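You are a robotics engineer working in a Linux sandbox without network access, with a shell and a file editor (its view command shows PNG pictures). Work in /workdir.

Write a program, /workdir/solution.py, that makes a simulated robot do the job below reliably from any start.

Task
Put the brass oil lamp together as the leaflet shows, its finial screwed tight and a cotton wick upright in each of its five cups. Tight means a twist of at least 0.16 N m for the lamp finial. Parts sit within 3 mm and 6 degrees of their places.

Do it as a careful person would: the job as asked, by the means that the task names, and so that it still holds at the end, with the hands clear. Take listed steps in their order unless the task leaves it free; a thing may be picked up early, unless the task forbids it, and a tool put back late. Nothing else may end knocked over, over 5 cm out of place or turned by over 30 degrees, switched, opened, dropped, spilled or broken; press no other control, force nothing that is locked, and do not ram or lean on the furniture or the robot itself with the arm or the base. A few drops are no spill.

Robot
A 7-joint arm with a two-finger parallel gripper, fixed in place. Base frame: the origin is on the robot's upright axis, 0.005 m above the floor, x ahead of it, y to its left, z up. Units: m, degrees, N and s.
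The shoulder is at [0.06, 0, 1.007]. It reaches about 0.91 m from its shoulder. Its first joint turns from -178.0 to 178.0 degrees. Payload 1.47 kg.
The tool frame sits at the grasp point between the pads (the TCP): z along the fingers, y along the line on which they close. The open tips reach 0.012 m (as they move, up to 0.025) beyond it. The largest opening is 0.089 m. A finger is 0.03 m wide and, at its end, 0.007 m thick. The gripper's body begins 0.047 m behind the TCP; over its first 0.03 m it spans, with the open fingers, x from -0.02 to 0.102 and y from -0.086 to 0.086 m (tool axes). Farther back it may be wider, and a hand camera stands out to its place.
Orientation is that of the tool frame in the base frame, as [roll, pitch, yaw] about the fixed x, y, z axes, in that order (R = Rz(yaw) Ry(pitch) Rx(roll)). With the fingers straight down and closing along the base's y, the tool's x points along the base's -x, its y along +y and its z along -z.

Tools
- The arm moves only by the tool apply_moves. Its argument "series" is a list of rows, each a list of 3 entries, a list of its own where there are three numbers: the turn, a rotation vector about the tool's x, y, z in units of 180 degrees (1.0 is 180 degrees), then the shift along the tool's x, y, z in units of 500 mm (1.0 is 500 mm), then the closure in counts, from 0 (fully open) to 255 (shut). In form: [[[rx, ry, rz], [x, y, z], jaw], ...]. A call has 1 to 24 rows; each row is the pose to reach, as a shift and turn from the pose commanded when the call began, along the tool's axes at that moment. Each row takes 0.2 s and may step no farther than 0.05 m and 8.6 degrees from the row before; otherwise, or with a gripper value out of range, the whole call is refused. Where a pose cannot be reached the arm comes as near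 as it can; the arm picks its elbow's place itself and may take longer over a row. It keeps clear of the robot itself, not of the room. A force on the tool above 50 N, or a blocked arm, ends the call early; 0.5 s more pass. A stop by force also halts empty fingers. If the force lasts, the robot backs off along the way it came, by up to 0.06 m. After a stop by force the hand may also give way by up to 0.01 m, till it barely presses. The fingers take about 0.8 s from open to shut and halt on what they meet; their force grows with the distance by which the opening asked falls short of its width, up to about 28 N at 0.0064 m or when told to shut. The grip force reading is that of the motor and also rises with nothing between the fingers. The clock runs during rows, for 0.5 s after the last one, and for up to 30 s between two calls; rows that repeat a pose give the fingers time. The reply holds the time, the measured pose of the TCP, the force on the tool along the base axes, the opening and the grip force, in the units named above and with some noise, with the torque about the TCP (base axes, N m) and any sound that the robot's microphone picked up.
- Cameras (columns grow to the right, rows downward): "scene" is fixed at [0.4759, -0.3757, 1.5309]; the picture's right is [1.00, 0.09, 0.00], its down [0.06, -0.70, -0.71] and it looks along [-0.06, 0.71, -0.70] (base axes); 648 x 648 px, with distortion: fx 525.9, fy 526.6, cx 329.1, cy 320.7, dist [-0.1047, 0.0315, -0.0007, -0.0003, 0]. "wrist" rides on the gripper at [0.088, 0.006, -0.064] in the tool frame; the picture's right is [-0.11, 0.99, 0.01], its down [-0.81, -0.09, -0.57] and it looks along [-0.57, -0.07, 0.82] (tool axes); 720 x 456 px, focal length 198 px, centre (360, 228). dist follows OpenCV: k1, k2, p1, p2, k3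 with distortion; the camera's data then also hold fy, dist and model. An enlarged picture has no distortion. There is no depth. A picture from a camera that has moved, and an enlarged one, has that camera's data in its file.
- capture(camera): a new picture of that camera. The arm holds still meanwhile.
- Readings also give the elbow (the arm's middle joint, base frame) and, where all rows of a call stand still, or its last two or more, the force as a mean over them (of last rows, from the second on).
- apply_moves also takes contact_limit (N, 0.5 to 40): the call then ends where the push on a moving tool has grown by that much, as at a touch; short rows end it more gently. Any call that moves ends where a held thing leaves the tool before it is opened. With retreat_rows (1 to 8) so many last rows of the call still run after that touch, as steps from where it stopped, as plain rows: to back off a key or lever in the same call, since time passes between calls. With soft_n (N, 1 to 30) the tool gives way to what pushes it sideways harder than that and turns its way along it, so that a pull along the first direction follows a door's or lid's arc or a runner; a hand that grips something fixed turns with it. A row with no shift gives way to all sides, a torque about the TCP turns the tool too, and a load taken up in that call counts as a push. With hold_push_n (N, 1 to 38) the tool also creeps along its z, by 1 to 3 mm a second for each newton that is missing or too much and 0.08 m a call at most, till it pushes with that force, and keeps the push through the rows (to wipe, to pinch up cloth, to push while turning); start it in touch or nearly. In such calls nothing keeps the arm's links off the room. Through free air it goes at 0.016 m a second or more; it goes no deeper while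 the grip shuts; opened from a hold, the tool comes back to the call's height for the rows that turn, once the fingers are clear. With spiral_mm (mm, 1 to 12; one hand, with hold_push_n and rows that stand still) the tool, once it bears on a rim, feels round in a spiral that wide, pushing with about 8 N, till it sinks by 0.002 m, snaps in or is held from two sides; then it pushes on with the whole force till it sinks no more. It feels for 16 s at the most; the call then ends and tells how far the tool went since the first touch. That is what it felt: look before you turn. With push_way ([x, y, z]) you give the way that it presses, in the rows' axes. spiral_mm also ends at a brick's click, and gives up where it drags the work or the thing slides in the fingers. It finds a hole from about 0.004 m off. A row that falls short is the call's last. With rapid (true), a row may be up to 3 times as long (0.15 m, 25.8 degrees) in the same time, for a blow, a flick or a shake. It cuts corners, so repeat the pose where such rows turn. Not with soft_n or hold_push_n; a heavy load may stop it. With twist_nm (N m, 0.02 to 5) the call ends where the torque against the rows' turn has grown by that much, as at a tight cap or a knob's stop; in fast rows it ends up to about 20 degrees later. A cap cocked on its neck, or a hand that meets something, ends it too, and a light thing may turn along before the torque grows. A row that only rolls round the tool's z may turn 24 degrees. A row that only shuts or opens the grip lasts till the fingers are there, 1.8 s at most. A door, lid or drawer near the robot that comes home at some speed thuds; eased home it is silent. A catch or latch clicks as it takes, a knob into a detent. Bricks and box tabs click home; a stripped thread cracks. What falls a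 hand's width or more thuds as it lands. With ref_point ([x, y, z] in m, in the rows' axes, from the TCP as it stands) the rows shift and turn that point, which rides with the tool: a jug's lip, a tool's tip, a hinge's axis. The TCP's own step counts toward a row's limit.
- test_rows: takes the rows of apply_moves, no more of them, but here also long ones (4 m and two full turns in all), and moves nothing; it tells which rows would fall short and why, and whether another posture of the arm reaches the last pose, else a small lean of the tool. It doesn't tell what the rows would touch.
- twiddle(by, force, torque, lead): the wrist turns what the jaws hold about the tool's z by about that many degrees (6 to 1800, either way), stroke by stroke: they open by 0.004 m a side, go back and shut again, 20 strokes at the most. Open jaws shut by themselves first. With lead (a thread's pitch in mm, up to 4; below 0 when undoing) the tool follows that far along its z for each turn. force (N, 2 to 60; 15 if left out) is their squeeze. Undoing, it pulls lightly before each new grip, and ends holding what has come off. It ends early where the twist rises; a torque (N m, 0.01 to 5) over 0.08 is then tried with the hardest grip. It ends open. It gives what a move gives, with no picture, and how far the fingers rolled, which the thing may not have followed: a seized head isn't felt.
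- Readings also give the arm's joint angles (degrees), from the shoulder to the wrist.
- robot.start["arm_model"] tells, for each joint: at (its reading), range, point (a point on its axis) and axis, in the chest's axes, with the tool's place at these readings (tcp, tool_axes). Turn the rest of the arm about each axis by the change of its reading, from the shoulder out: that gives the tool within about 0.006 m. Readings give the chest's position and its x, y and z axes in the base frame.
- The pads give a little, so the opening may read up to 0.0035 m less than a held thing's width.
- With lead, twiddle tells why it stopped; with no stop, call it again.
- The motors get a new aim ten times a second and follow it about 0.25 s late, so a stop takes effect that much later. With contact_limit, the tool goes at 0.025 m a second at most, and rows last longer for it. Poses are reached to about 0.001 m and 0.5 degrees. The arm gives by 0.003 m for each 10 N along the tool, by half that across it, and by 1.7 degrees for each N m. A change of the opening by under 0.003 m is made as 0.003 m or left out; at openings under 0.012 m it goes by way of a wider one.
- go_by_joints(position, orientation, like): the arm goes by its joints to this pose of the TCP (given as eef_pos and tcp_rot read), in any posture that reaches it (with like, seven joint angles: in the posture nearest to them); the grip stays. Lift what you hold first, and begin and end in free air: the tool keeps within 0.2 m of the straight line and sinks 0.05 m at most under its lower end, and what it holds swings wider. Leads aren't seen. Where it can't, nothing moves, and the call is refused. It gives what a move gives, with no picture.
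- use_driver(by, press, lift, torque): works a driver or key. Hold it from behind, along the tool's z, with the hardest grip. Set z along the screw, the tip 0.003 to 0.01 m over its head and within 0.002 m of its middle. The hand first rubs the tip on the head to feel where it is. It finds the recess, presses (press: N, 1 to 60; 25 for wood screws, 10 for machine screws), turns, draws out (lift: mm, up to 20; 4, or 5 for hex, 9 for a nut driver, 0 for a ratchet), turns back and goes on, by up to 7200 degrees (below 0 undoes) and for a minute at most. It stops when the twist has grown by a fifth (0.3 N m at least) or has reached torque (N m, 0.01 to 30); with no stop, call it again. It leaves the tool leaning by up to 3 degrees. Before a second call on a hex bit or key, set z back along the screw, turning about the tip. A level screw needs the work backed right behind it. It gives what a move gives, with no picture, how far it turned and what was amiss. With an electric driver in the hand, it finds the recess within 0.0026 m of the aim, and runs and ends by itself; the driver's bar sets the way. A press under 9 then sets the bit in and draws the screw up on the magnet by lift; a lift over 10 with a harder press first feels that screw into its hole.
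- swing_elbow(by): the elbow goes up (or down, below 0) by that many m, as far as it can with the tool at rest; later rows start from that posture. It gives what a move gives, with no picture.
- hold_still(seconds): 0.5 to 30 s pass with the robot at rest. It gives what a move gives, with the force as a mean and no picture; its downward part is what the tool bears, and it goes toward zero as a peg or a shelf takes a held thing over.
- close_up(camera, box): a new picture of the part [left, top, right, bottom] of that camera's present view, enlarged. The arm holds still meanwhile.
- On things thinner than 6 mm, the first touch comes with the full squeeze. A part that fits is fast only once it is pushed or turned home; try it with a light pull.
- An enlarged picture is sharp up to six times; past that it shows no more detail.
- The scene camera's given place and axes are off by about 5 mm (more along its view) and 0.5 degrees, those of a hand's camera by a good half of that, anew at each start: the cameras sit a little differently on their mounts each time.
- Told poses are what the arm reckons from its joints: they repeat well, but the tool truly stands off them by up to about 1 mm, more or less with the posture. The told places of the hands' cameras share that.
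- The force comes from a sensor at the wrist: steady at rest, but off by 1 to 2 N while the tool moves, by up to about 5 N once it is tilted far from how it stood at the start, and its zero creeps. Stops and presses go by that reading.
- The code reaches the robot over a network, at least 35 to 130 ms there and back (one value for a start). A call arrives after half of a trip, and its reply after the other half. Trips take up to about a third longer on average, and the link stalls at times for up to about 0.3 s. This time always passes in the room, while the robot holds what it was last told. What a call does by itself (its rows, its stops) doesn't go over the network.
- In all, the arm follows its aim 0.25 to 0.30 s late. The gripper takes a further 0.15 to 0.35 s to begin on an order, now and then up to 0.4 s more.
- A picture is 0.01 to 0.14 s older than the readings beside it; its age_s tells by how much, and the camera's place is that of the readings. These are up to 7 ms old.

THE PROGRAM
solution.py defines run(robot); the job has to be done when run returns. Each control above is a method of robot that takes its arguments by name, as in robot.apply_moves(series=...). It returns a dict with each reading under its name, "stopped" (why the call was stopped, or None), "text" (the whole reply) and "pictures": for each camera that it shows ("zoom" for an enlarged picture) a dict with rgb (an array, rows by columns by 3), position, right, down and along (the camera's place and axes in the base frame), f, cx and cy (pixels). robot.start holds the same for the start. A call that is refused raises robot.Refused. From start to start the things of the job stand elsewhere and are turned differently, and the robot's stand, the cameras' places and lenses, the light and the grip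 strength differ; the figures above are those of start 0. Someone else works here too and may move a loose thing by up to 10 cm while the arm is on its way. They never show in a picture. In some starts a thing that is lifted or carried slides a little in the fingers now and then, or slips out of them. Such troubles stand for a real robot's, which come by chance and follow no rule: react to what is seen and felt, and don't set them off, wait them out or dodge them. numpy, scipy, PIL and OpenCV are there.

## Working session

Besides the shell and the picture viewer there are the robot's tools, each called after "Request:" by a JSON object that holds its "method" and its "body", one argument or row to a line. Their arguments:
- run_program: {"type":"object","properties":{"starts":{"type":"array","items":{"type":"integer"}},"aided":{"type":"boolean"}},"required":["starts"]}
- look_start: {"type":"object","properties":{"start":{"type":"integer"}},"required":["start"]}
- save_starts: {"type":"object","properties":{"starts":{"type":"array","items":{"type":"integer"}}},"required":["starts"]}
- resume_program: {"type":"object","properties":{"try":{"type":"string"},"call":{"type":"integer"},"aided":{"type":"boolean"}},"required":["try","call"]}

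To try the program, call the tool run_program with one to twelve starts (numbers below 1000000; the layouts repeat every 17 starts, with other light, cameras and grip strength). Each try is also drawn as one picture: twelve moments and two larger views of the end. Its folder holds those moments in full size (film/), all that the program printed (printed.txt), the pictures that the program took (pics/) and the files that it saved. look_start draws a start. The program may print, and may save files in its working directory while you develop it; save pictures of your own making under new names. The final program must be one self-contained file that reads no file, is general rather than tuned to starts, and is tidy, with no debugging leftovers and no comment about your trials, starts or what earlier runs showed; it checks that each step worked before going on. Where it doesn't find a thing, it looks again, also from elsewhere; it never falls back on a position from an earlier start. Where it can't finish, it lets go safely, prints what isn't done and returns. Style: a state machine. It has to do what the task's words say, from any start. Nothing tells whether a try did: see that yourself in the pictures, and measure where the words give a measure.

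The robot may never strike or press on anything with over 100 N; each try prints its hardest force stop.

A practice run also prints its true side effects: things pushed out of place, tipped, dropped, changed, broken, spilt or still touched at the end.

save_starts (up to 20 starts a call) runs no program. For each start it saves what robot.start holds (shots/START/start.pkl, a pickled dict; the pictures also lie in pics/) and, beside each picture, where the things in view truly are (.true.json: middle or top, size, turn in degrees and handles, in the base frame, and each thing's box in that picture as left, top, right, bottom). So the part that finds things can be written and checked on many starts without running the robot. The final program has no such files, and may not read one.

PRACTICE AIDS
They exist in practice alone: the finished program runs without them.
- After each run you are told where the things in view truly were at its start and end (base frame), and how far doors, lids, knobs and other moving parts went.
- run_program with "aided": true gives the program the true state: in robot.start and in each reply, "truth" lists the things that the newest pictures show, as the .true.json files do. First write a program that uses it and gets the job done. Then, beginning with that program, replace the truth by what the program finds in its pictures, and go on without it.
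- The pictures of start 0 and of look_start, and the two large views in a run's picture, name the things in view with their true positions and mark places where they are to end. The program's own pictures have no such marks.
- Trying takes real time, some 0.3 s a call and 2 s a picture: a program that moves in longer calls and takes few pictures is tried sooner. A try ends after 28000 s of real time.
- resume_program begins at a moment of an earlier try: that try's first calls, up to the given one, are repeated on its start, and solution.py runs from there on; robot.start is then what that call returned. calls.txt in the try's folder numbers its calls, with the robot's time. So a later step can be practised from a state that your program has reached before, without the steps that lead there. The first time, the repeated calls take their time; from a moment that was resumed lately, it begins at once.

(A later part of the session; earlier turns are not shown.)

Request:
{"method": "run_program", "body": {
  "starts": [54,59,72,51,52,53,58,60]
}}

```text
start 54: the program ran to its end; ended at 990 s after 695 calls; force stops 0; side effects: none; picture: runs/037_start54/film.png
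truly, at the start (base frame, m): lamp foot middle [0.335, 0.369, 0.854], turned 31.0 degrees; lamp bell middle [0.173, 0.618, 0.776], turned 174.0 degrees; wide lamp collar middle [0.161, 0.466, 0.767], turned -127.0 degrees; lamp vase middle [0.333, 0.679, 0.765], turned 148.0 degrees; narrow lamp collar middle [0.192, 0.724, 0.767], turned -69.0 degrees; lamp neck middle [0.076, 0.611, 0.774], turned -77.0 degrees; lamp oil dish middle [0.567, 0.191, 0.777], turned -1.0 degrees; cotton wick middle [0.429, 0.272, 0.761], turned 44.0 degrees; cotton wick middle [0.418, 0.023, 0.774], turned -27.0 degrees; cotton wick middle [0.5, -0.007, 0.774], turned -42.0 degrees; cotton wick middle [0.315, 0.121, 0.761], turned 19.0 degrees; cotton wick middle [0.425, 0.102, 0.774], turned -147.0 degrees; lamp finial middle [0.045, 0.478, 0.774], turned 150.0 degrees; lamp wick board middle [0.508, 0.14, 0.754], turned -56.0 degrees; oil lamp leaflet middle [0.518, 0.537, 0.88], turned -48.0 degrees
truly, at the end (base frame, m): lamp foot middle [0.335, 0.368, 0.854], turned 31.0 degrees; lamp bell middle [0.336, 0.369, 0.792], turned -173.0 degrees; wide lamp collar middle [0.335, 0.368, 0.815], turned -174.0 degrees; lamp vase middle [0.335, 0.368, 0.847], turned -89.0 degrees; narrow lamp collar middle [0.334, 0.369, 0.88], turned -108.0 degrees; lamp oil dish middle [0.333, 0.372, 0.932], turned 25.0 degrees; cotton wick middle [0.313, 0.415, 0.942], turned 38.0 degrees; cotton wick middle [0.283, 0.361, 0.942], turned -10.0 degrees; cotton wick middle [0.326, 0.316, 0.942], turned 41.0 degrees; cotton wick middle [0.374, 0.405, 0.942], turned 107.0 degrees; cotton wick middle [0.382, 0.342, 0.942], turned -27.0 degrees; lamp finial middle [0.335, 0.368, 0.973], turned 22.0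 degrees; lamp stem board middle [0.151, 0.545, 0.754], turned -54.0 degrees
The lamp is put together.

start 59: the program ran to its end; ended at 935 s after 642 calls; force stops 0; side effects: none; picture: runs/037_start59/film.png
truly, at the start (base frame, m): lamp foot middle [0.351, 0.243, 0.846], turned 31.0 degrees; lamp bell middle [0.126, 0.325, 0.768], turned -50.0 degrees; wide lamp collar middle [0.171, 0.375, 0.759], turned 36.0 degrees; lamp vase middle [0.296, 0.52, 0.777], turned -141.0 degrees; narrow lamp collar middle [0.113, 0.559, 0.759], turned 108.0 degrees; lamp neck middle [0.219, 0.582, 0.766], turned 6.0 degrees; lamp oil dish middle [0.605, 0.223, 0.769], turned -85.0 degrees; cotton wick middle [0.512, 0.326, 0.753], turned 97.0 degrees; cotton wick middle [0.512, 0.005, 0.765], turned -85.0 degrees; cotton wick middle [0.595, 0.063, 0.765], turned -169.0 degrees; cotton wick middle [0.461, 0.019, 0.753], turned 128.0 degrees; cotton wick middle [0.504, 0.042, 0.765], turned -67.0 degrees; lamp finial middle [0.084, 0.501, 0.765], turned -19.0 degrees; lamp wick board middle [0.576, 0.133, 0.745], turned -39.0 degrees; oil lamp leaflet middle [0.554, 0.564, 0.87], turned -52.0 degrees; lamp stem board middle [0.147, 0.486, 0.745], turned -51.0 degrees
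truly, at the end (base frame, m): lamp foot middle [0.351, 0.243, 0.846], turned 31.0 degrees; lamp bell middle [0.351, 0.243, 0.783], turned -86.0 degrees; wide lamp collar middle [0.352, 0.243, 0.806], turned 24.0 degrees; lamp vase middle [0.351, 0.243, 0.839], turned -153.0 degrees; narrow lamp collar middle [0.351, 0.244, 0.872], turned 72.0 degrees; lamp neck middle [0.351, 0.243, 0.893], turned -6.0 degrees; lamp oil dish middle [0.355, 0.247, 0.924], turned -50.0 degrees; cotton wick middle [0.396, 0.215, 0.934], turned 97.0 degrees; cotton wick middle [0.393, 0.279, 0.934], turned -49.0 degrees; cotton wick middle [0.299, 0.24, 0.934], turned -168.0 degrees; cotton wick middle [0.339, 0.193, 0.934], turned 156.0 degrees; cotton wick middle [0.331, 0.294, 0.934], turned 34.0 degrees; lamp finial middle [0.351, 0.243, 0.965], turned 129.0 degrees; lamp stem board middle [0.147, 0.486, 0.745], turned -51.0 degrees; oil lamp leaflet middle [0.554, 0.564, 0.87], turned -52.0 degrees
Setback: the wick isn't where it was.
The lamp is put together.

start 72: the program ran to its end; ended at 1104 s after 813 calls; force stops 0; side effects: none; picture: runs/037_start72/film.png
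truly, at the start (base frame, m): lamp foot middle [0.458, 0.007, 0.843], turned 64.0 degrees; lamp bell middle [0.495, 0.418, 0.764], turned 64.0 degrees; wide lamp collar middle [0.464, 0.262, 0.755], turned 121.0 degrees; lamp vase middle [0.401, 0.364, 0.774], turned 96.0 degrees; narrow lamp collar middle [0.617, 0.356, 0.755], turned 60.0 degrees; lamp neck middle [0.391, 0.423, 0.762], turned 35.0 degrees; lamp oil dish middle [0.475, -0.186, 0.765], turned 177.0 degrees; cotton wick middle [0.444, -0.11, 0.762], turned -39.0 degrees; cotton wick middle [0.247, -0.091, 0.743], turned 84.0 degrees; cotton wick middle [0.335, -0.277, 0.762], turned 17.0 degrees; cotton wick middle [0.284, -0.16, 0.762], turned 160.0 degrees; cotton wick middle [0.372, -0.255, 0.762], turned 151.0 degrees; lamp finial middle [0.309, 0.273, 0.762], turned -145.0 degrees; lamp stem board middle [0.469, 0.32, 0.742], turned -87.0 degrees
truly, at the end (base frame, m): lamp foot middle [0.459, 0.007, 0.843], turned 64.0 degrees; lamp bell middle [0.459, 0.006, 0.78], turned -38.0 degrees; wide lamp collar middle [0.459, 0.006, 0.803], turned -178.0 degrees; lamp vase middle [0.459, 0.006, 0.836], turned 37.0 degrees; narrow lamp collar middle [0.459, 0.007, 0.869], turned 24.0 degrees; lamp neck middle [0.459, 0.007, 0.89], turned -15.0 degrees; lamp oil dish middle [0.457, 0.002, 0.921], turned 156.0 degrees; cotton wick middle [0.5, -0.029, 0.931], turned -20.0 degrees; cotton wick middle [0.505, 0.034, 0.931], turned -136.0 degrees; cotton wick middle [0.448, 0.059, 0.931], turned 176.0 degrees; cotton wick middle [0.438, -0.043, 0.931], turned -115.0 degrees; cotton wick middle [0.407, 0.012, 0.931], turned 138.0 degrees; lamp finial middle [0.459, 0.007, 0.963], turned -117.0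 degrees; lamp stem board middle [0.469, 0.32, 0.742], turned -87.0 degrees; oil lamp leaflet middle [0.752, 0.045, 0.862], turned -86.0 degrees
Setback: the fingers missed the wick.
The lamp is put together.

start 51: the program ran to its end; ended at 993 s after 650 calls; force stops 0; side effects: none; picture: runs/037_start51/film.png
truly, at the start (base frame, m): lamp foot middle [0.334, 0.377, 0.858], turned 128.0 degrees; lamp bell middle [0.202, 0.754, 0.764], turned 105.0 degrees; wide lamp collar middle [0.038, 0.526, 0.754], turned 144.0 degrees; lamp vase middle [0.215, 0.605, 0.776], turned -37.0 degrees; narrow lamp collar middle [0.121, 0.606, 0.754], turned 122.0 degrees; lamp neck middle [0.088, 0.68, 0.762], turned 131.0 degrees; lamp oil dish middle [0.701, 0.243, 0.765], turned -22.0 degrees; cotton wick middle [0.459, 0.191, 0.762], turned 155.0 degrees; cotton wick middle [0.356, 0.177, 0.75], turned -58.0 degrees; cotton wick middle [0.599, 0.097, 0.762], turned 81.0 degrees; cotton wick middle [0.489, 0.029, 0.75], turned 115.0 degrees; cotton wick middle [0.494, 0.08, 0.762], turned 155.0 degrees; lamp finial middle [0.145, 0.439, 0.755], turned -76.0 degrees; oil lamp leaflet middle [0.554, 0.575, 0.862], turned -44.0 degrees; lamp stem board middle [0.141, 0.59, 0.74], turned -57.0 degrees; lamp wick board middle [0.569, 0.173, 0.74], turned -43.0 degrees
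truly, at the end (base frame, m): lamp foot middle [0.335, 0.377, 0.858], turned 128.0 degrees; lamp bell middle [0.334, 0.376, 0.785], turned 126.0 degrees; wide lamp collar middle [0.335, 0.377, 0.812], turned 72.0 degrees; lamp vase middle [0.334, 0.376, 0.85], turned -24.0 degrees; narrow lamp collar middle [0.335, 0.376, 0.887], turned 71.0 degrees; lamp neck middle [0.335, 0.377, 0.912], turned 155.0 degrees; lamp oil dish middle [0.334, 0.382, 0.947], turned 6.0 degrees; cotton wick middle [0.39, 0.401, 0.958], turned -179.0 degrees; cotton wick middle [0.377, 0.33, 0.958], turned -70.0 degrees; cotton wick middle [0.305, 0.322, 0.958], turned 123.0 degrees; cotton wick middle [0.275, 0.388, 0.958], turned -137.0 degrees; cotton wick middle [0.328, 0.438, 0.958], turned -133.0 degrees; lamp finial middle [0.335, 0.377, 0.995], turned -33.0 degrees; lamp stem board middle [0.141, 0.59, 0.74], turned -57.0 degrees
Setback: the bell doesn't go down the rod.
Setback: a part slipped out of the fingers.
The lamp is put together.

start 52: the program ran to its end; ended at 1013 s after 655 calls; force stops 0; side effects: none; picture: runs/037_start52/film.png
truly, at the start (base frame, m): lamp foot middle [0.346, 0.354, 0.853], turned 43.0 degrees; lamp bell middle [0.157, 0.659, 0.766], turned 75.0 degrees; wide lamp collar middle [0.107, 0.401, 0.756], turned -131.0 degrees; lamp vase middle [0.23, 0.555, 0.777], turned 11.0 degrees; narrow lamp collar middle [0.154, 0.543, 0.756], turned -178.0 degrees; lamp neck middle [0.171, 0.418, 0.764], turned -47.0 degrees; lamp oil dish middle [0.605, 0.265, 0.767], turned -10.0 degrees; cotton wick middle [0.494, 0.297, 0.763], turned 100.0 degrees; cotton wick middle [0.496, 0.09, 0.763], turned 82.0 degrees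; cotton wick middle [0.563, 0.128, 0.763], turned 35.0 degrees; cotton wick middle [0.444, 0.153, 0.763], turned -91.0 degrees; cotton wick middle [0.547, 0.168, 0.763], turned -95.0 degrees; lamp finial middle [0.009, 0.585, 0.763], turned 126.0 degrees; lamp stem board middle [0.158, 0.575, 0.742], turned -46.0 degrees; oil lamp leaflet middle [0.5, 0.645, 0.866], turned -45.0 degrees
truly, at the end (base frame, m): lamp foot middle [0.346, 0.354, 0.853], turned 43.0 degrees; lamp bell middle [0.345, 0.354, 0.784], turned 99.0 degrees; wide lamp collar middle [0.345, 0.355, 0.809], turned -173.0 degrees; lamp vase middle [0.346, 0.354, 0.845], turned -7.0 degrees; narrow lamp collar middle [0.346, 0.354, 0.881], turned 152.0 degrees; lamp neck middle [0.346, 0.354, 0.904], turned -45.0 degrees; lamp oil dish middle [0.345, 0.36, 0.938], turned 12.0 degrees; cotton wick middle [0.398, 0.384, 0.949], turned 117.0 degrees; cotton wick middle [0.334, 0.412, 0.949], turned 156.0 degrees; cotton wick middle [0.391, 0.314, 0.949], turned 63.0 degrees; cotton wick middle [0.289, 0.36, 0.949], turned -92.0 degrees; cotton wick middle [0.323, 0.301, 0.949], turned -66.0 degrees; lamp finial middle [0.346, 0.354, 0.984], turned 93.0 degrees; lamp stem board middle [0.157, 0.575, 0.742], turned -46.0 degrees
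Setback: the finial isn't where it was.
The lamp is put together.

start 53: the program ran to its end; ended at 1036 s after 703 calls; force stops 0; side effects: none; picture: runs/037_start53/film.png
truly, at the start (base frame, m): lamp foot middle [0.491, 0.051, 0.847], turned -136.0 degrees; lamp bell middle [0.579, 0.328, 0.769], turned -169.0 degrees; wide lamp collar middle [0.305, 0.263, 0.761], turned -169.0 degrees; lamp vase middle [0.365, 0.221, 0.779], turned -171.0 degrees; narrow lamp collar middle [0.27, 0.347, 0.749], turned -174.0 degrees; lamp neck middle [0.524, 0.419, 0.768], turned -13.0 degrees; lamp oil dish middle [0.531, -0.175, 0.77], turned -4.0 degrees; cotton wick middle [0.359, -0.085, 0.755], turned -46.0 degrees; cotton wick middle [0.343, -0.229, 0.767], turned -44.0 degrees; cotton wick middle [0.444, -0.283, 0.767], turned 168.0 degrees; cotton wick middle [0.302, -0.107, 0.748], turned -166.0 degrees; cotton wick middle [0.517, -0.286, 0.767], turned 30.0 degrees; lamp finial middle [0.404, 0.398, 0.767], turned -133.0 degrees; lamp wick board middle [0.471, -0.222, 0.748], turned -81.0 degrees
truly, at the end (base frame, m): lamp foot middle [0.492, 0.051, 0.847], turned -136.0 degrees; lamp bell middle [0.492, 0.05, 0.785], turned -115.0 degrees; wide lamp collar middle [0.492, 0.051, 0.808], turned 143.0 degrees; lamp vase middle [0.492, 0.05, 0.84], turned 159.0 degrees; narrow lamp collar middle [0.492, 0.051, 0.873], turned 129.0 degrees; lamp neck middle [0.492, 0.05, 0.894], turned -25.0 degrees; lamp oil dish middle [0.487, 0.052, 0.924], turned 69.0 degrees; cotton wick middle [0.495, 0.102, 0.934], turned 94.0 degrees; cotton wick middle [0.443, 0.069, 0.934], turned -8.0 degrees; cotton wick middle [0.46, 0.009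, 0.934], turned -161.0 degrees; cotton wick middle [0.522, 0.006, 0.934], turned 129.0 degrees; cotton wick middle [0.544, 0.063, 0.934], turned 87.0 degrees; lamp finial middle [0.492, 0.051, 0.965], turned -27.0 degrees; lamp stem board middle [0.443, 0.304, 0.748], turned -89.0 degrees
Setback: the fingers missed the wick.
The lamp is put together.

start 58: the program ran to its end; ended at 961 s after 674 calls; force stops 0; side effects: none; picture: runs/037_start58/film.png
truly, at the start (base frame, m): lamp foot middle [0.505, 0.019, 0.85], turned -109.0 degrees; lamp bell middle [0.616, 0.176, 0.763], turned -7.0 degrees; wide lamp collar middle [0.329, 0.308, 0.759], turned 112.0 degrees; lamp vase middle [0.534, 0.291, 0.779], turned -162.0 degrees; narrow lamp collar middle [0.468, 0.291, 0.759], turned -135.0 degrees; lamp neck middle [0.402, 0.233, 0.767], turned -149.0 degrees; lamp oil dish middle [0.533, -0.25, 0.769], turned 120.0 degrees; cotton wick middle [0.588, -0.1, 0.754], turned -177.0 degrees; cotton wick middle [0.322, -0.322, 0.746], turned -77.0 degrees; cotton wick middle [0.558, -0.359, 0.766], turned 133.0 degrees; cotton wick middle [0.332, -0.216, 0.766], turned 98.0 degrees; cotton wick middle [0.488, -0.391, 0.766], turned 128.0 degrees; lamp finial middle [0.368, 0.402, 0.766], turned -103.0 degrees; lamp wick board middle [0.493, -0.293, 0.746], turned -78.0 degrees; oil lamp leaflet middle [0.768, 0.088, 0.864], turned -90.0 degrees
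truly, at the end (base frame, m): lamp foot middle [0.505, 0.019, 0.85], turned -109.0 degrees; lamp bell middle [0.504, 0.019, 0.785], turned -15.0 degrees; wide lamp collar middle [0.505, 0.019, 0.809], turned 64.0 degrees; lamp vase middle [0.504, 0.019, 0.843], turned 174.0 degrees; narrow lamp collar middle [0.504, 0.019, 0.877], turned -176.0 degrees; lamp neck middle [0.505, 0.019, 0.898], turned 171.0 degrees; lamp oil dish middle [0.499, 0.019, 0.93], turned 95.0 degrees; cotton wick middle [0.551, -0.009, 0.941], turned -151.0 degrees; cotton wick middle [0.546, 0.056, 0.941], turned -63.0 degrees; cotton wick middle [0.483, 0.069, 0.941], turned 106.0 degrees; cotton wick middle [0.493, -0.036, 0.941], turned 49.0 degrees; cotton wick middle [0.451, 0.014, 0.941], turned 174.0 degrees; lamp finial middle [0.505, 0.019, 0.973], turned 52.0 degrees; lamp stem board middle [0.476, 0.32, 0.746], turned -92.0 degrees; oil lamp leaflet middle [0.768, 0.088, 0.864], turned -90.0 degrees
Setback: a part slipped out of the fingers.
Setback: the fingers missed the neck.
The lamp is put together.

start 60: the program ran to its end; ended at 2344 s after 2074 calls; force stops 0; side effects: none; picture: runs/037_start60/film.png
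truly, at the start (base frame, m): lamp foot middle [0.339, 0.352, 0.862], turned 110.0 degrees; lamp bell middle [0.371, 0.624, 0.769], turned -141.0 degrees; wide lamp collar middle [0.252, 0.546, 0.759], turned -60.0 degrees; lamp vase middle [0.291, 0.602, 0.78], turned -161.0 degrees; narrow lamp collar middle [0.327, 0.719, 0.759], turned 31.0 degrees; lamp neck middle [0.111, 0.58, 0.767], turned 128.0 degrees; lamp oil dish middle [0.568, 0.215, 0.77], turned -168.0 degrees; cotton wick middle [0.505, 0.292, 0.755], turned 141.0 degrees; cotton wick middle [0.479, 0.149, 0.766], turned 30.0 degrees; cotton wick middle [0.561, 0.046, 0.766], turned -66.0 degrees; cotton wick middle [0.678, 0.242, 0.766], turned -102.0 degrees; cotton wick middle [0.582, 0.066, 0.766], turned -174.0 degrees; lamp finial middle [0.204, 0.687, 0.766], turned 65.0 degrees; lamp wick board middle [0.561, 0.157, 0.745], turned -58.0 degrees
truly, at the end (base frame, m): lamp foot middle [0.338, 0.352, 0.862], turned 110.0 degrees; lamp bell middle [0.338, 0.351, 0.79], turned -129.0 degrees; wide lamp collar middle [0.339, 0.352, 0.817], turned -154.0 degrees; lamp vase middle [0.339, 0.351, 0.854], turned -179.0 degrees; narrow lamp collar middle [0.338, 0.351, 0.892], turned 37.0 degrees; lamp neck middle [0.339, 0.352, 0.916], turned 84.0 degrees; lamp oil dish middle [0.342, 0.346, 0.952], turned -144.0 degrees; cotton wick middle [0.304, 0.302, 0.963], turned 157.0 degrees; cotton wick middle [0.484, 0.142, 0.766], turned 33.0 degrees; cotton wick middle [0.34, 0.414, 0.963], turned -16.0 degrees; cotton wick middle [0.399, 0.372, 0.963], turned -74.0 degrees; cotton wick middle [0.282, 0.371, 0.963], turned -150.0 degrees; lamp finial middle [0.338, 0.352, 0.999], turned 78.0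 degrees; lamp wick board middle [0.561, 0.157, 0.745], turned -58.0 degrees
Setback: something is in the way of the bell.
Setback: something is in the way of the bell.
Setback: something is in the way of the bell.
Setback: something is in the way of the bell.
Setback: something is in the way of the bell.
Setback: a move ended early: stopped in row 2: the arm was blocked (forearm on something outside); the commanded pose is now the measured one.
Setback: something is in the way of the bell.
Setback: something is in the way of the bell.
Setback: the wide collar doesn't go down the rod.
Setback: the wide collar doesn't go down the rod.
Setback: the wick doesn't go into its cup.
Setback: the wick doesn't go into its cup.
Setback: the wick doesn't go into its cup.
Setback: the wick doesn't go into its cup.
Setback: the wick doesn't go into its cup.
Setback: the wick doesn't go into its cup.
Setback: the wick doesn't go into its cup.
Setback: the wick doesn't go into its cup.
Setback: the wick doesn't go into its cup.
Setback: the wick doesn't go into its cup.
Setback: the wick doesn't go into its cup.
Setback: the wick doesn't go into its cup.
Not done: the wick isn't in its place; the wick isn't in its place; the wick isn't in its place; the wick isn't in its place; the wick isn't in its place.
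```

```bash
cd /workdir && cat my/brief.py | head -20; cat my/show.py; cut -c1-230 runs/037_start60/log.txt | head -120
```

```text
import sys,re,glob
def dz(l):
    m=re.findall(r'@\[([^\]]*)\] tilt ([\d.]+) s [\d.]+ sup ([\d.]+)',l)
    a,b=[[float(x) for x in k[0].split()] for k in m[:2]];return '('+','.join(f'{y-x:.1f}' for x,y in zip(a,b))+f') {float(m[1][1])-float(m[0][1]):.0f}d {m[1][2][1:]}'
for r in sys.argv[1:]:
    print('\n##',r,end='')
    for l in open(f'{r}/log.txt'):
        w=l.split();k=w[2] if w[1].isdigit() else w[1];rest=re.sub(r' +',' ',re.sub(r'np.float64|array|[()]','',l.split(k,1)[1].strip()))
        if k=='errand': print('\n'+rest.split('@')[0][:6],re.search(r'tilt \d+',rest)[0][5:],re.search(r'lean \S+',rest)[0][5:],end=': ')
        elif k in('seen','aim','held'): print(k+w[1],dz(l),end=' | ')
        elif k=='shut': print('shut',rest.split(',')[0],end=' | ')
        elif k=='lamp': print('lamp',rest[-3:],end=' | ')
        elif k=='twiddle': print('tw',rest[:9],end=' | ')
        elif k in('STATE','sag','loose','foot','pano','leaflet','leafwide','icons','confirm','missing'): pass
        else: print(k+(w[1] if w[1].isdigit() else ''),rest[:150],end=' | ')
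exec(open('/workdir/my/off.py').read())
ims=[]
for a in sys.argv[1:]:
    r,n=a.split(':');f=glob.glob(f'/workdir/runs/{r}/d{int(n):03d}_*.pkl')[0];d=pickle.load(open(f,'rb'));w=un(d['what']);V=un(d['views'])
    if d['tag']=='held': V=[v.from_tool() for v in V]
    w=w[:-1] if d['tag']=='lamp' else w[-1:] if isinstance(w,list) else [w] if isinstance(w,(Thing,Slab)) else []
    for v in V:
        im=draw(v,w,min(720/v.size[0],456/v.size[1]),f'{a} {d["tag"]}');c=np.zeros((456,720,3),np.uint8);c[:im.shape[0],:im.shape[1]]=im[:456,:720];ims.append(c)
if len(ims)%2: ims.append(0*ims[0])
cv2.imwrite('/tmp/a.jpg',np.vstack([np.hstack(ims[i:i+2]) for i in range(0,len(ims),2)]))
[0s]  STATE ('get_bearings', 0.0, 102)
[8s] 1 foot foot@[341.6 354.5 864. ] tilt 0.2 s 1.074 sup 0.71
[14s] 2 foot foot@[340.  349.1 864.7] tilt 0.2 s 1.075 sup 0.70
[19s] 3 foot foot@[345.1 346.3 865.1] tilt 0.1 s 1.065 sup 0.78
[25s] 4 foot foot@[339.2 346.5 866.8] tilt 0.3 s 1.060 sup 0.75
[32s] 5 foot foot@[334.6 350.5 866.8] tilt 0.1 s 1.063 sup 0.76
[39s] 6 leafwide slab@[241.5 285.7 871.8] [204.  146.1] sup 0.15
[43s] 7 leaflet slab@[241.3 286.6 871.7] [203.4 146. ] sup 0.18
[48s] 8 leafwide slab@[ 56.8 611.3 859.4] [184.2 131.8] sup 0.19
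[51s] 9 leaflet slab@[ 56.2 612.3 858.9] [184.7 131.2] sup 0.21
[57s] 10 leafwide slab@[661.4 474.2 867.7] [202.  141.5] sup 0.53
[61s] 11 leaflet slab@[661.8 474.2 867.7] [201.9 141.4] sup 0.71
[62s]  icons [4.86 6.62 1.3  3.17 7.32]
[62s]  STATE ('search', 42.5, 318)
[95s] 12 pano (array([0.25, 0.58, 0.74]), 0.3)
[123s] 13 pano (array([0.56, 0.16, 0.74]), 0.3)
[150s]  loose finial@[205.2 686.6 766. ] tilt 90.1 s 1.081 sup 0.68 | neck@[111.7 579.6 767. ] tilt 0.0 s 1.081 sup 0.80 | oil dish@[568.  220.3 770.2] tilt 0.0 s 1.081 sup 0.74 | bell@[371.9 624.4 769.1] tilt 0.0 s 1.081 sup 0.87
[150s]  missing 
[150s]  STATE ('choose', 68.8, 318)
[151s]  errand bell@[371.9 624.4 769.1] tilt 0.0 s 1.081 sup 0.87 lean -50 at [17.73  0.   21.8 ] w 60.6 cost 2.2 1.3 0.9 to [339.26 351.42 771.72] [51. 30.  0. 77. 55. 64. 86.] [ 28.   6.   0. 106.  44.  94.  56.]
[151s]  STATE ('take', 68.8, 318)
[167s] 14 seen bell@[371.9 624.4 769.1] tilt 0.0 s 1.081 sup 0.87 | bell@[370.7 625.  769.2] tilt 0.0 s 1.081 sup 0.82
[169s]  touch (array([ 1.58, -0.59, 47.35]), [0.1, 0.0, 0.1])
[169s]  SETBACK something is in the way of the bell
[169s]  STATE ('recover', 97.0, 318)
[170s]  STATE ('inspect', 97.8, 318)
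[184s] 15 lamp foot@[339.4 351.2 862. ] tilt 0.0 s 1.081 sup 0.75
[184s]  confirm 0.05
[184s]  STATE ('choose', 108.0, 318)
[184s]  STATE ('search', 108.0, 318)
[198s] 16 pano (array([0.37, 0.62, 0.74]), 0.22)
[202s]  loose neck@[111.7 579.6 767. ] tilt 0.0 s 1.081 sup 0.80 | oil dish@[568.  220.3 770.2] tilt 0.0 s 1.081 sup 0.74 | wick@[561.4  44.7 766.4] tilt 0.0 s 1.081 sup 0.84 | wick@[506.5 291.1 754.4] tilt 0.0 s 1.081 sup 0.54 | 
[202s]  missing 
[202s]  STATE ('choose', 115.8, 318)
[203s]  errand bell@[371.5 624.7 769.1] tilt 0.0 s 1.081 sup 0.86 lean -50 at [17.73  0.   21.8 ] w 60.6 cost 2.2 2.3 0.9 to [339.41 351.22 771.72] [51. 30.  0. 77. 55. 63. 86.] [ 28.   6.   0. 106.  44.  94.  56.]
[203s]  STATE ('take', 115.8, 318)
[211s] 17 seen bell@[371.5 624.7 769.1] tilt 0.0 s 1.081 sup 0.86 | bell@[370.5 625.  769.1] tilt 0.0 s 1.081 sup 0.82
[212s]  touch (array([ 2.04,  2.18, 47.09]), [0.2, -0.2, 0.2])
[212s]  SETBACK something is in the way of the bell
[212s]  STATE ('recover', 129.7, 318)
[213s]  STATE ('inspect', 130.5, 318)
[229s] 18 lamp foot@[339.6 351.3 862. ] tilt 0.0 s 1.081 sup 0.76
[229s]  confirm 0.05
[229s]  STATE ('choose', 140.6, 318)
[229s]  STATE ('search', 140.6, 318)
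[243s] 19 pano (array([0.38, 0.62, 0.74]), 0.22)
[247s]  loose neck@[111.7 579.6 767. ] tilt 0.0 s 1.081 sup 0.80 | oil dish@[568.  220.3 770.2] tilt 0.0 s 1.081 sup 0.74 | wick@[561.4  44.7 766.4] tilt 0.0 s 1.081 sup 0.84 | wick@[506.5 291.1 754.4] tilt 0.0 s 1.081 sup 0.54 | 
[247s]  missing 
[247s]  STATE ('choose', 148.2, 318)
[248s]  errand bell@[371.3 624.6 769.1] tilt 0.0 s 1.081 sup 0.85 lean -50 at [17.73  0.   21.8 ] w 60.6 cost 2.2 3.3 0.9 to [339.58 351.32 771.72] [51. 30.  0. 77. 55. 63. 86.] [ 28.   6.   0. 106.  44.  94.  56.]
[248s]  STATE ('take', 148.2, 318)
[257s] 20 seen bell@[371.3 624.6 769.1] tilt 0.0 s 1.081 sup 0.85 | bell@[370.8 625.  769.1] tilt 0.0 s 1.081 sup 0.82
[258s]  touch (array([ 2.67,  2.39, 46.42]), [0.4, -0.2, 0.2])
[258s]  SETBACK something is in the way of the bell
[258s]  STATE ('recover', 162.4, 318)
[259s]  STATE ('inspect', 163.2, 318)
[272s] 21 lamp foot@[339.5 351.3 862. ] tilt 0.0 s 1.081 sup 0.76
[272s]  confirm 0.05
[272s]  STATE ('choose', 173.4, 318)
[272s]  STATE ('search', 173.4, 318)
[287s] 22 pano (array([0.38, 0.62, 0.74]), 0.22)
[290s]  loose neck@[111.7 579.6 767. ] tilt 0.0 s 1.081 sup 0.80 | oil dish@[568.  220.3 770.2] tilt 0.0 s 1.081 sup 0.74 | wick@[561.4  44.7 766.4] tilt 0.0 s 1.081 sup 0.84 | wick@[506.5 291.1 754.4] tilt 0.0 s 1.081 sup 0.54 | 
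[290s]  missing 
[290s]  STATE ('choose', 181.2, 318)
[291s]  errand bell@[371.6 624.7 769.1] tilt 0.0 s 1.081 sup 0.86 lean -50 at [17.73  0.   21.8 ] w 60.6 cost 2.2 4.3 0.9 to [339.47 351.27 771.72] [51. 30.  0. 77. 55. 63. 86.] [ 28.   6.   0. 106.  44.  94.  56.]
[291s]  STATE ('take', 181.2, 318)
[300s] 23 seen bell@[371.6 624.7 769.1] tilt 0.0 s 1.081 sup 0.86 | bell@[370.7 625.  769. ] tilt 0.0 s 1.081 sup 0.82
[301s]  touch (array([ 2.32,  3.  , 47.06]), [0.4, -0.1, 0.1])
[301s]  SETBACK something is in the way of the bell
[301s]  STATE ('recover', 195.9, 318)
[302s]  STATE ('inspect', 196.7, 318)
[318s] 24 lamp foot@[339.5 351.2 862. ] tilt 0.0 s 1.081 sup 0.76
[318s]  confirm 0.04
[318s]  STATE ('choose', 206.2, 318)
[318s]  STATE ('search', 206.2, 318)
[332s] 25 pano (array([0.38, 0.62, 0.74]), 0.22)
[339s]  loose neck@[111.7 579.6 767. ] tilt 0.0 s 1.081 sup 0.80 | oil dish@[568.  220.3 770.2] tilt 0.0 s 1.081 sup 0.74 | wick@[561.4  44.7 766.4] tilt 0.0 s 1.081 sup 0.84 | wick@[506.5 291.1 754.4] tilt 0.0 s 1.081 sup 0.54 | 
[339s]  missing 
[339s]  STATE ('choose', 213.9, 318)
[343s]  errand bell@[371.4 624.5 769.1] tilt 0.0 s 1.081 sup 0.86 lean -50 at [17.73  0.   21.8 ] w 60.6 cost 2.2 5.3 0.9 to [339.54 351.21 771.72] [51. 30.  0. 77. 55. 63. 86.] [ 28.   6.   0. 106.  44.  94.  56.]
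[343s]  STATE ('take', 213.9, 318)
[352s] 26 seen bell@[371.4 624.5 769.1] tilt 0.0 s 1.081 sup 0.86 | bell@[370.7 625.  769.1] tilt 0.0 s 1.081 sup 0.80
[354s]  touch (array([ 1.33,  2.77, 45.21]), [0.3, 0.1, 0.1])
[354s]  SETBACK something is in the way of the bell
[354s]  STATE ('recover', 229.0, 318)
[355s]  STATE ('inspect', 229.8, 318)
[356s]  SETBACK a move ended early: stopped in row 2: the arm was blocked (forearm on something outside); the commanded pose is now the measured one
[356s]  STATE ('recover', 230.7, 318)
[356s]  STATE ('inspect', 230.7, 318)
[371s] 27 lamp foot@[339.6 351.  862. ] tilt 0.0 s 1.081 sup 0.75
[371s]  confirm 0.06
[371s]  STATE ('choose', 240.0, 318)
[371s]  STATE ('search', 240.0, 318)
[384s] 28 pano (array([0.38, 0.62, 0.74]), 0.22)
[387s]  loose neck@[111.7 579.6 767. ] tilt 0.0 s 1.081 sup 0.80 | oil dish@[568.  220.3 770.2] tilt 0.0 s 1.081 sup 0.74 | wick@[561.4  44.7 766.4] tilt 0.0 s 1.081 sup 0.84 | wick@[506.5 291.1 754.4] tilt 0.0 s 1.081 sup 0.54 | 
[387s]  missing 
[387s]  STATE ('choose', 247.7, 318)
[389s]  errand bell@[371.4 624.6 769.1] tilt 0.0 s 1.081 sup 0.87 lean -50 at [17.73  0.   21.8 ] w 60.6 cost 2.2 6.3 0.9 to [339.61 351.03 771.72] [51. 30.  0. 77. 55. 63. 86.] [ 28.   6.   0. 106.  44.  94.  56.]
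[389s]  STATE ('take', 247.7, 318)
[398s] 29 seen bell@[371.4 624.6 769.1] tilt 0.0 s 1.081 sup 0.87 | bell@[370.8 625.1 769.1] tilt 0.0 s 1.081 sup 0.81
[399s]  touch (array([ 0.56,  0.85, 46.88]), [0.4, -0.1, 0.1])
[399s]  SETBACK something is in the way of the bell
[399s]  STATE ('recover', 262.4, 318)
[400s]  STATE ('inspect', 263.2, 318)
[415s] 30 lamp foot@[339.6 351.2 862. ] tilt 0.0 s 1.081 sup 0.76
[415s]  confirm 0.06
[415s]  STATE ('choose', 273.2, 318)
[415s]  STATE ('search', 273.2, 318)
[432s] 31 pano (array([0.37, 0.62, 0.74]), 0.22)
[435s]  loose neck@[111.7 579.6 767. ] tilt 0.0 s 1.081 sup 0.80 | oil dish@[568.  220.3 770.2] tilt 0.0 s 1.081 sup 0.74 | wick@[561.4  44.7 766.4] tilt 0.0 s 1.081 sup 0.84 | wick@[506.5 291.1 754.4] tilt 0.0 s 1.081 sup 0.54 | 
[435s]  missing 
[435s]  STATE ('choose', 281.9, 318)
[436s]  errand bell@[371.5 624.6 769.1] tilt 0.0 s 1.081 sup 0.87 lean -50 at [17.73  0.   21.8 ] w 60.6 cost 2.2 7.3 0.9 to [339.57 351.17 771.72] [51. 30.  0. 77. 55. 63. 86.] [ 28.   6.   0. 106.  44.  94.  56.]
[436s]  STATE ('take', 281.9, 318)
[446s] 32 seen bell@[371.5 624.6 769.1] tilt 0.0 s 1.081 sup 0.87 | bell@[370.6 625.1 769.1] tilt 0.0 s 1.081 sup 0.82
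[447s]  touch (array([ 1.45,  1.54, 45.78]), [0.3, 0.1, 0.2])
[447s]  SETBACK something is in the way of the bell
[447s]  STATE ('recover', 296.5, 318)
[448s]  STATE ('inspect', 297.4, 318)
[462s] 33 lamp foot@[339.5 350.9 862. ] tilt 0.0 s 1.081 sup 0.75
```

View /workdir/runs/037_start60/film.png

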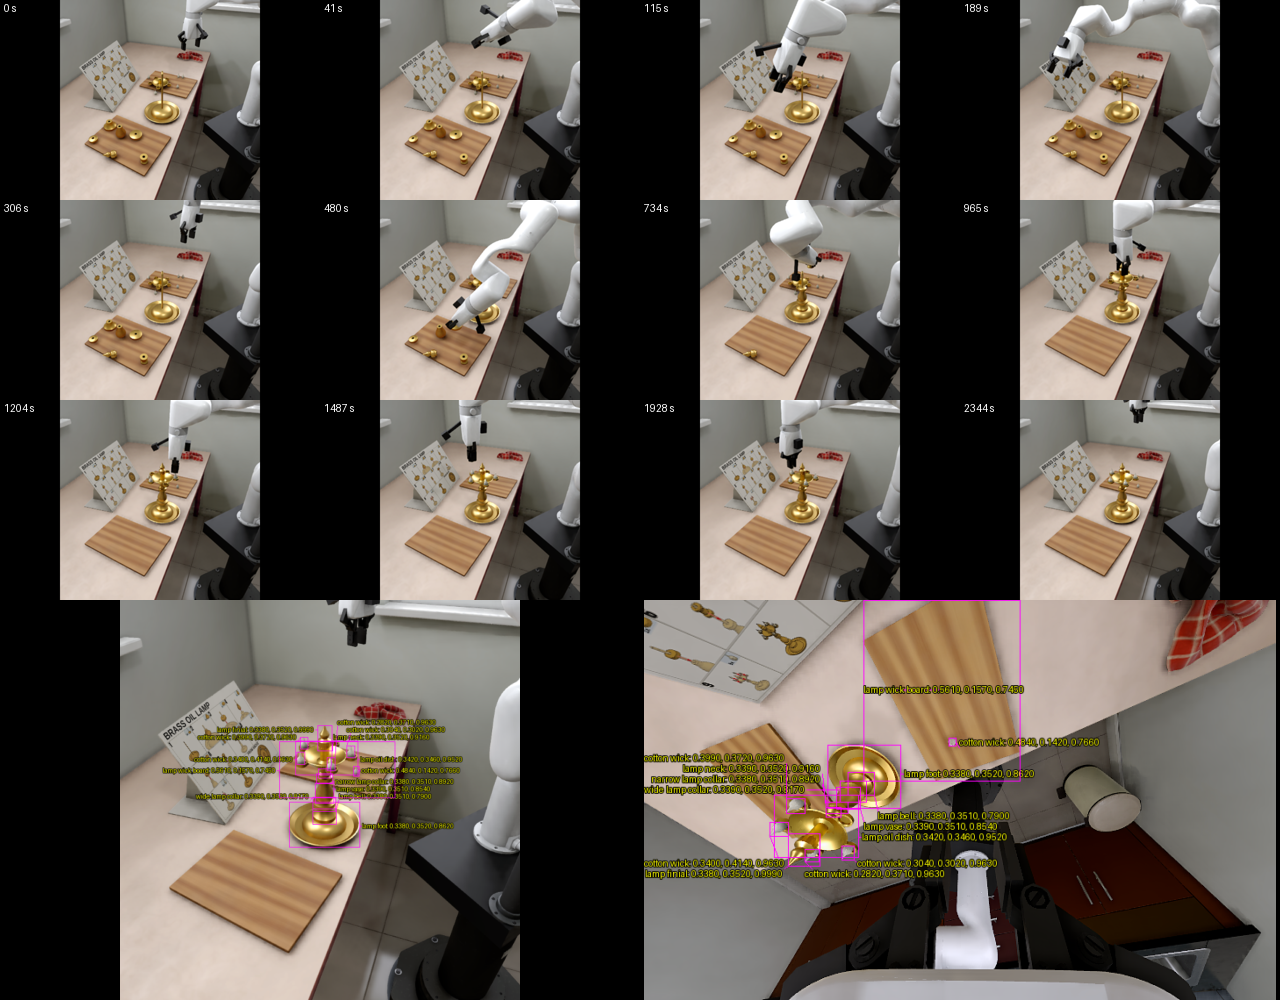

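```bash
cd /workdir && grep -n -i "blocked\|stopped" runs/037_start60/calls.txt | cut -c1-300 | head -20; head -5 runs/037_start60/calls.txt | cut -c1-300; python my/brief.py runs/037_start60 | cut -c1-900 | tail -32
```

```text
1 0.1 s capture
2 1.6 s apply_moves
3 4.0 s go_by_joints
4 5.0 s hold_still
5 5.1 s close_up

## runs/037_start60
bell 0 -50: seen14 (-1.2,0.6,0.1) 0d .82 | touch [ 1.58, -0.59, 47.35], [0.1, 0.0, 0.1] | SETBACK something is in the way of the bell | lamp .75 | 
bell 0 -50: seen17 (-1.0,0.3,0.0) 0d .82 | touch [ 2.04, 2.18, 47.09], [0.2, -0.2, 0.2] | SETBACK something is in the way of the bell | lamp .76 | 
bell 0 -50: seen20 (-0.5,0.4,0.0) 0d .82 | touch [ 2.67, 2.39, 46.42], [0.4, -0.2, 0.2] | SETBACK something is in the way of the bell | lamp .76 | 
bell 0 -50: seen23 (-0.9,0.3,-0.1) 0d .82 | touch [ 2.32, 3. , 47.06], [0.4, -0.1, 0.1] | SETBACK something is in the way of the bell | lamp .76 | 
bell 0 -50: seen26 (-0.7,0.5,0.0) 0d .80 | touch [ 1.33, 2.77, 45.21], [0.3, 0.1, 0.1] | SETBACK something is in the way of the bell | SETBACK a move ended early: stopped in row 2: the arm was blocked forearm on something outside; the commanded pose is now the measured one | lamp .75 | 
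bell 0 -50: seen29 (-0.6,0.5,0.0) 0d .81 | touch [ 0.56, 0.85, 46.88], [0.4, -0.1, 0.1] | SETBACK something is in the way of the bell | lamp .76 | 
bell 0 -50: seen32 (-0.9,0.5,0.0) 0d .82 | touch [ 1.45, 1.54, 45.78], [0.3, 0.1, 0.2] | SETBACK something is in the way of the bell | lamp .75 | 
bell 0 -50: seen35 (-0.8,-0.1,0.0) 0d .84 | shut -0.1 | aim36 (-0.9,0.5,0.2) 0d .79 | held37 (-0.8,-0.3,0.2) 0d .89 | stop 7.0, 3.3, [0.31, 0.03, 1.07] | stop 7.0, 3.2, [-1.78, 1.56, 1.52] | stop 7.0, 3.2, [0.15, 0.01, 0.85] | lamp .73 | 
wide c 0 -40: seen39 (-0.3,0.6,0.6) 0d .96 | shut -0.1 | aim40 (-0.5,0.9,0.8) 0d .82 | held41 (0.0,-0.1,0.1) 0d .43 | held42 (4.0,-0.2,3.9) -0d .48 | stop 14.0, 13.8, [ 0.12, 0.09, -0.53] | SETBACK the wide collar doesn't go down the rod | aim43 (-0.6,0.7,0.7) 0d .82 | held44 (-0.9,-0.3,-0.7) -3d .15 | held45 (4.1,-0.2,3.6) 4d .85 | stop 14.0, 8.4, [ 2.08, -0.57, 0.13] | stop 14.0, 9.3, [ 1.04, -0.07, 1.34] | stop 162.8, 153.4, [ 2.35, -0.84, 0.72] | stop 162.8, 130.3, [ 0.2 , -0.06, 0.02] | stop 162.8, 43.1, [-0.4 , 0.05, 0.13] | stop 162.8, 42.5, [0.4 , 0.2 , 0.37] | stop 162.8, 42.3, [-0.04, -0.7 , 1.36] | stop 162.8, 42.9, [0.05, 0.7 , 0.03] | stop 162.8, 43.0, [-0.09, 0.03, -0.05] | SETBACK the wide collar doesn't go down the rod | held46 (0.9,-0.1,-0.2) 2d .87 | lamp .73 | 
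wide c 0 -40: seen49 (-0.5,0.7,0.6) 0d .95 | shut -0.1 | aim50 (-0.6,1.0,1.0) 0d .83 | held51 (-0.3,-0.2,0.0) 1d .85 | stop 7.0, 2.7, [ 0.12, -0.02, 0.04] | stop 7.0, 2.7, [ 0.11, 0.01, -0.02] | lamp .68 | 
vase 0 -40: seen53 (-0.6,0.4,0.2) 0d .87 | shut 0.6 | aim54 (-1.0,0.6,-0.2) 0d .81 | held55 (-0.6,-0.2,0.1) -0d .82 | stop 7.0, 3.5, [ 0.25, -0.3 , 1.17] | stop 7.0, 3.4, [ 0.56, -0.08, 1.31] | stop 7.0, 3.7, [-0.78, 0.49, 1.34] | stop 7.0, 3.6, [ 0.35, -0.17, 1.4 ] | lamp .68 | 
narrow 0 -40: seen57 (-1.2,0.6,0.1) 0d .94 | shut -0.8 | aim58 (-0.5,0.1,0.4) 0d .88 | held59 (-0.5,-0.4,-0.3) -0d .77 | stop 7.0, 2.9, [-0.21, 2.62, 1.35] | stop 7.0, 2.9, [-0.53, 2.48, 0.83] | stop 7.0, 2.8, [0.2 , 0.16, 1.09] | lamp .68 | 
neck 0 -50: seen61 (-0.6,0.3,0.3) 0d .94 | shut -0.6 | aim62 (-0.5,0.7,0.9) 0d .81 | held63 (-0.5,-0.1,0.2) 1d .82 | stop 7.0, 2.3, [-0.13, -0.27, 1.39] | lamp .69 | 
oil di 0 0: seen65 (-0.1,0.5,0.6) 0d .64 | shut -0.5 | aim66 (0.0,0.1,-1.1) 0d .49 | held67 (-0.2,-0.2,-0.4) 0d .62 | stop 7.0, 4.8, [-0.26, -0.01, 0.57] | stop 7.0, 4.8, [-1.86, 0.87, 0.32] | stop 7.0, 4.8, [-1.66, 1.19, 0.31] | stop 7.0, 4.9, [-0.31, 0.17, 0.77] | lamp .58 | 
finial 90 90: seen69 (-0.9,-0.3,0.3) 1d .70 | shut -0.0 | aim70 (-0.9,0.4,1.2) 0d .53 | held71 (0.2,-0.2,0.0) 0d .72 | stop 12.0, 1.1, [0. , 0.04, 1.09] | perch 6.882 | lamp .64 | finial73 finial@[ 338.8 351.4 1008.4] tilt 0.6 s 1.081 sup 0.74 | tw None, 'ti | tw None, 'ti | tw 'the twis | lamp .64 | 
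wick 0 0: seen75 (-0.4,0.7,-0.1) 0d .85 | shut -0.7 | aim76 (-0.1,0.0,20.7) 0d .58 | held77 (-0.4,-0.2,-0.1) -2d .80 | lamp .68 | 
wick 0 0: seen79 (-0.6,0.4,0.0) 0d .66 | shut -0.3 | aim80 (0.0,0.3,21.3) 0d .67 | held81 (-0.4,-0.1,-0.6) -0d .78 | lamp .67 | 
wick 0 0: seen83 (-0.1,0.8,-0.1) 0d .85 | shut -0.3 | aim84 (-0.2,0.2,21.4) 0d .66 | held85 (-0.5,-0.1,-0.4) -1d .81 | stop 12.0, 30.5, [ 2. , 2.29, -28.36] | stop 12.0, 29.9, [ 1.97, 2.37, -27.98] | stop 12.0, 29.9, [ 2.05, 2.39, -27.73] | stop 12.0, 30.3, [ 1.92, 2.23, -27.97] | stop 12.0, 30.2, [ 1.98, 2.32, -27.9 ] | stop 12.0, 30.4, [ 1.99, 2.25, -27.91] | stop 12.0, 30.4, [ 1.99, 2.29, -28.03] | stop 12.0, 30.4, [ 2.1 , 2.34, -27.92] | stop 12.0, 30.6, [ 1.94, 2.4 , -27.93] | stop 12.0, 30.0, [ 2.12, 2.32, -27.94] | SETBACK the wick doesn't go into its cup | aim86 (-0.1,0.2,21.4) 0d .64 | held87 (0.0,0.0,0.0) 0d .77 | stop 12.0, 30.6, [ 2.54, 2.68, -30.04] | stop 12.0, 30.2, [ 2.55, 2.67, -29.6 ] | stop 12.0, 30.2, [ 2.62, 2.72, -29.75] | stop 12.0, 30.3, [ 2.72, 2.67, -29.35] | stop 12.0, 30.2, [ 2.64, 2.89, -29.67] | stop 12.0, 30.3, [ 2.49, 2.84, -29.73] | stop 12.0, 30.3, [ 2.6
wick 0 0: seen94 (-1.0,0.4,-0.1) 0d .86 | shut -0.3 | aim95 (-0.3,0.0,20.9) 0d .58 | held96 (-0.5,-0.3,-0.3) -0d .79 | lamp .66 | 
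wick 0 0: seen98 (-0.6,1.1,0.0) 0d .88 | shut -0.3 | aim99 (-0.4,0.2,21.5) 0d .60 | held100 (-0.3,-0.1,-0.3) -1d .76 | lamp .64 | 
wick 0 0: seen102 (-0.2,0.8,0.0) 0d .90 | shut -0.7 | aim103 (-0.5,-0.4,21.0) 0d .54 | held104 (-0.2,-0.1,-0.1) -0d .77 | stop 12.0, 31.3, [ 1.86, 2.54, -26.09] | stop 12.0, 30.9, [ 1.82, 2.53, -25.9 ] | stop 12.0, 31.0, [ 1.82, 2.39, -25.76] | stop 12.0, 31.0, [ 1.93, 2.45, -25.61] | stop 12.0, 31.1, [ 1.89, 2.41, -25.83] | stop 12.0, 31.0, [ 1.93, 2.58, -25.45] | stop 12.0, 30.9, [ 1.9 , 2.53, -25.72] | stop 12.0, 31.0, [ 1.82, 2.48, -25.84] | stop 12.0, 31.1, [ 1.85, 2.42, -25.71] | stop 12.0, 31.0, [ 1.93, 2.54, -26.03] | SETBACK the wick doesn't go into its cup | aim105 (-0.4,-0.4,20.7) 0d .53 | held106 (0.0,0.0,0.0) -0d .76 | stop 12.0, 31.6, [ 1.66, 2.51, -25.98] | stop 12.0, 31.1, [ 1.64, 2.41, -25.54] | stop 12.0, 31.3, [ 1.57, 2.49, -25.68] | stop 12.0, 31.1, [ 1.68, 2.46, -25.73] | stop 12.0, 31.2, [ 1.64, 2.38, -25.57] | stop 12.0, 31.1, [ 1.56, 2.47, -25.59] | stop 12.0, 31.
wick 0 0: seen113 (-0.2,0.6,0.0) 0d .88 | shut -0.7 | aim114 (-0.3,0.2,21.1) 0d .58 | held115 (-0.3,-0.1,-0.4) -0d .78 | stop 12.0, 31.2, [ 2.45, 3.25, -25.71] | stop 12.0, 30.7, [ 2.61, 3.46, -26.59] | stop 12.0, 30.8, [ 2.44, 3.27, -26.46] | stop 12.0, 30.7, [ 2.64, 3.19, -26.52] | stop 12.0, 30.7, [ 2.52, 3.24, -26.41] | stop 12.0, 30.7, [ 2.47, 3.21, -26.41] | stop 12.0, 30.9, [ 2.55, 3.24, -26.46] | stop 12.0, 30.8, [ 2.58, 3.24, -26.49] | stop 12.0, 30.6, [ 2.62, 3.34, -26.75] | stop 12.0, 30.7, [ 2.62, 3.16, -26.49] | SETBACK the wick doesn't go into its cup | aim116 (-0.3,0.3,21.1) 0d .59 | held117 (0.0,0.0,-0.1) -0d .79 | stop 12.0, 31.5, [ 2.94, 3.12, -25.68] | stop 12.0, 30.9, [ 3.03, 3.05, -26.43] | stop 12.0, 31.1, [ 2.98, 3.07, -26.5 ] | stop 12.0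, 30.8, [ 3.01, 3.15, -26.6 ] | stop 12.0, 30.8, [ 2.95, 3.23, -26.36] | stop 12.0, 30.8, [ 2.94, 3.03, -26.57] | stop 12.0, 30.8
wick 0 0: seen124 (-0.2,0.5,0.0) 0d .89 | shut -0.7 | aim125 (-0.1,-0.2,21.0) 0d .58 | held126 (-0.2,-0.1,-0.3) -1d .75 | stop 12.0, 31.0, [ 3.01, 3.5 , -25.86] | stop 12.0, 30.6, [ 2.98, 3.44, -26.53] | stop 12.0, 30.7, [ 2.92, 3.61, -26.55] | stop 12.0, 30.9, [ 2.92, 3.62, -26.64] | stop 12.0, 30.6, [ 2.95, 3.64, -26.73] | stop 12.0, 30.9, [ 2.91, 3.61, -26.44] | stop 12.0, 30.8, [ 3.03, 3.57, -26.49] | stop 12.0, 30.8, [ 3.02, 3.68, -26.32] | stop 12.0, 30.6, [ 2.95, 3.51, -26.57] | stop 12.0, 30.8, [ 3.01, 3.5 , -26.64] | SETBACK the wick doesn't go into its cup | aim127 (-0.2,-0.2,20.9) 0d .59 | held128 (0.0,0.0,0.0) 0d .79 | stop 12.0, 31.1, [ 3.18, 3.11, -25.64] | stop 12.0, 30.9, [ 3.28, 3.25, -26.44] | stop 12.0, 30.8, [ 3.17, 3.31, -26.34] | stop 12.0, 30.8, [ 3.28, 3.27, -26.48] | stop 12.0, 30.7, [ 3.27, 3.26, -26.4 ] | stop 12.0, 30.7, [ 3.22, 3.34, -26.59] | stop 12.0, 30.8
wick 0 0: seen135 (-0.2,0.5,0.0) 0d .87 | shut -0.7 | aim136 (-0.1,-0.2,20.6) 0d .56 | held137 (-0.2,-0.2,-0.3) -1d .84 | stop 12.0, 31.3, [ 2.63, 3.94, -26.79] | stop 12.0, 31.0, [ 2.59, 3.92, -26.12] | stop 12.0, 31.0, [ 2.67, 3.91, -26.27] | stop 12.0, 31.2, [ 2.68, 3.97, -26.33] | stop 12.0, 31.2, [ 2.67, 4.03, -26.2 ] | stop 12.0, 31.0, [ 2.46, 3.94, -26.19] | stop 12.0, 31.3, [ 2.54, 4.01, -26.54] | stop 12.0, 31.0, [ 2.61, 4.01, -26.56] | stop 12.0, 31.0, [ 2.64, 3.98, -26.5 ] | stop 12.0, 31.1, [ 2.57, 3.99, -26.25] | SETBACK the wick doesn't go into its cup | aim138 (-0.1,-0.5,20.7) 0d .56 | held139 (-0.1,0.0,0.0) -0d .85 | stop 12.0, 31.2, [ 2.57, 3.77, -24.51] | stop 12.0, 30.9, [ 2.7 , 4.16, -26.63] | stop 12.0, 31.1, [ 2.69, 4.23, -26.39] | stop 12.0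, 31.0, [ 2.73, 4.16, -26.61] | stop 12.0, 31.0, [ 2.56, 4.2 , -26.5 ] | stop 12.0, 31.1, [ 2.62, 4.17, -26.64] | stop 12.0, 31
wick 0 0: seen146 (-0.7,0.6,0.0) 0d .88 | shut -0.7 | aim147 (-0.2,0.0,21.5) 0d .59 | held148 (-0.6,-0.2,-0.5) -1d .77 | stop 12.0, 30.6, [ 0.59, 1.95, -28.06] | stop 12.0, 30.3, [ 0.59, 1.92, -27.74] | stop 12.0, 30.4, [ 0.57, 1.79, -27.69] | stop 12.0, 30.4, [ 0.49, 1.81, -27.58] | stop 12.0, 30.3, [ 0.53, 1.81, -27.7 ] | stop 12.0, 30.3, [ 0.53, 1.91, -27.74] | stop 12.0, 30.2, [ 0.54, 1.77, -27.68] | stop 12.0, 30.4, [ 0.52, 1.75, -27.75] | stop 12.0, 30.3, [ 0.56, 1.92, -27.77] | stop 12.0, 30.3, [ 0.44, 1.86, -27.66] | SETBACK the wick doesn't go into its cup | aim149 (-0.1,0.2,21.7) 0d .57 | held150 (-0.1,0.0,0.1) 0d .79 | stop 12.0, 30.7, [ 1.64, 2.65, -27.94] | stop 12.0, 30.2, [ 1.74, 2.66, -27.55] | stop 12.0, 30.1, [ 1.87, 2.83, -27.34] | stop 12.0, 30.0, [ 1.72, 2.72, -27.52] | stop 12.0, 30.3, [ 1.76, 2.63, -27.77] | stop 12.0, 30.0, [ 1.68, 2.6 , -27.45] | stop 12.0, 30.0,
```

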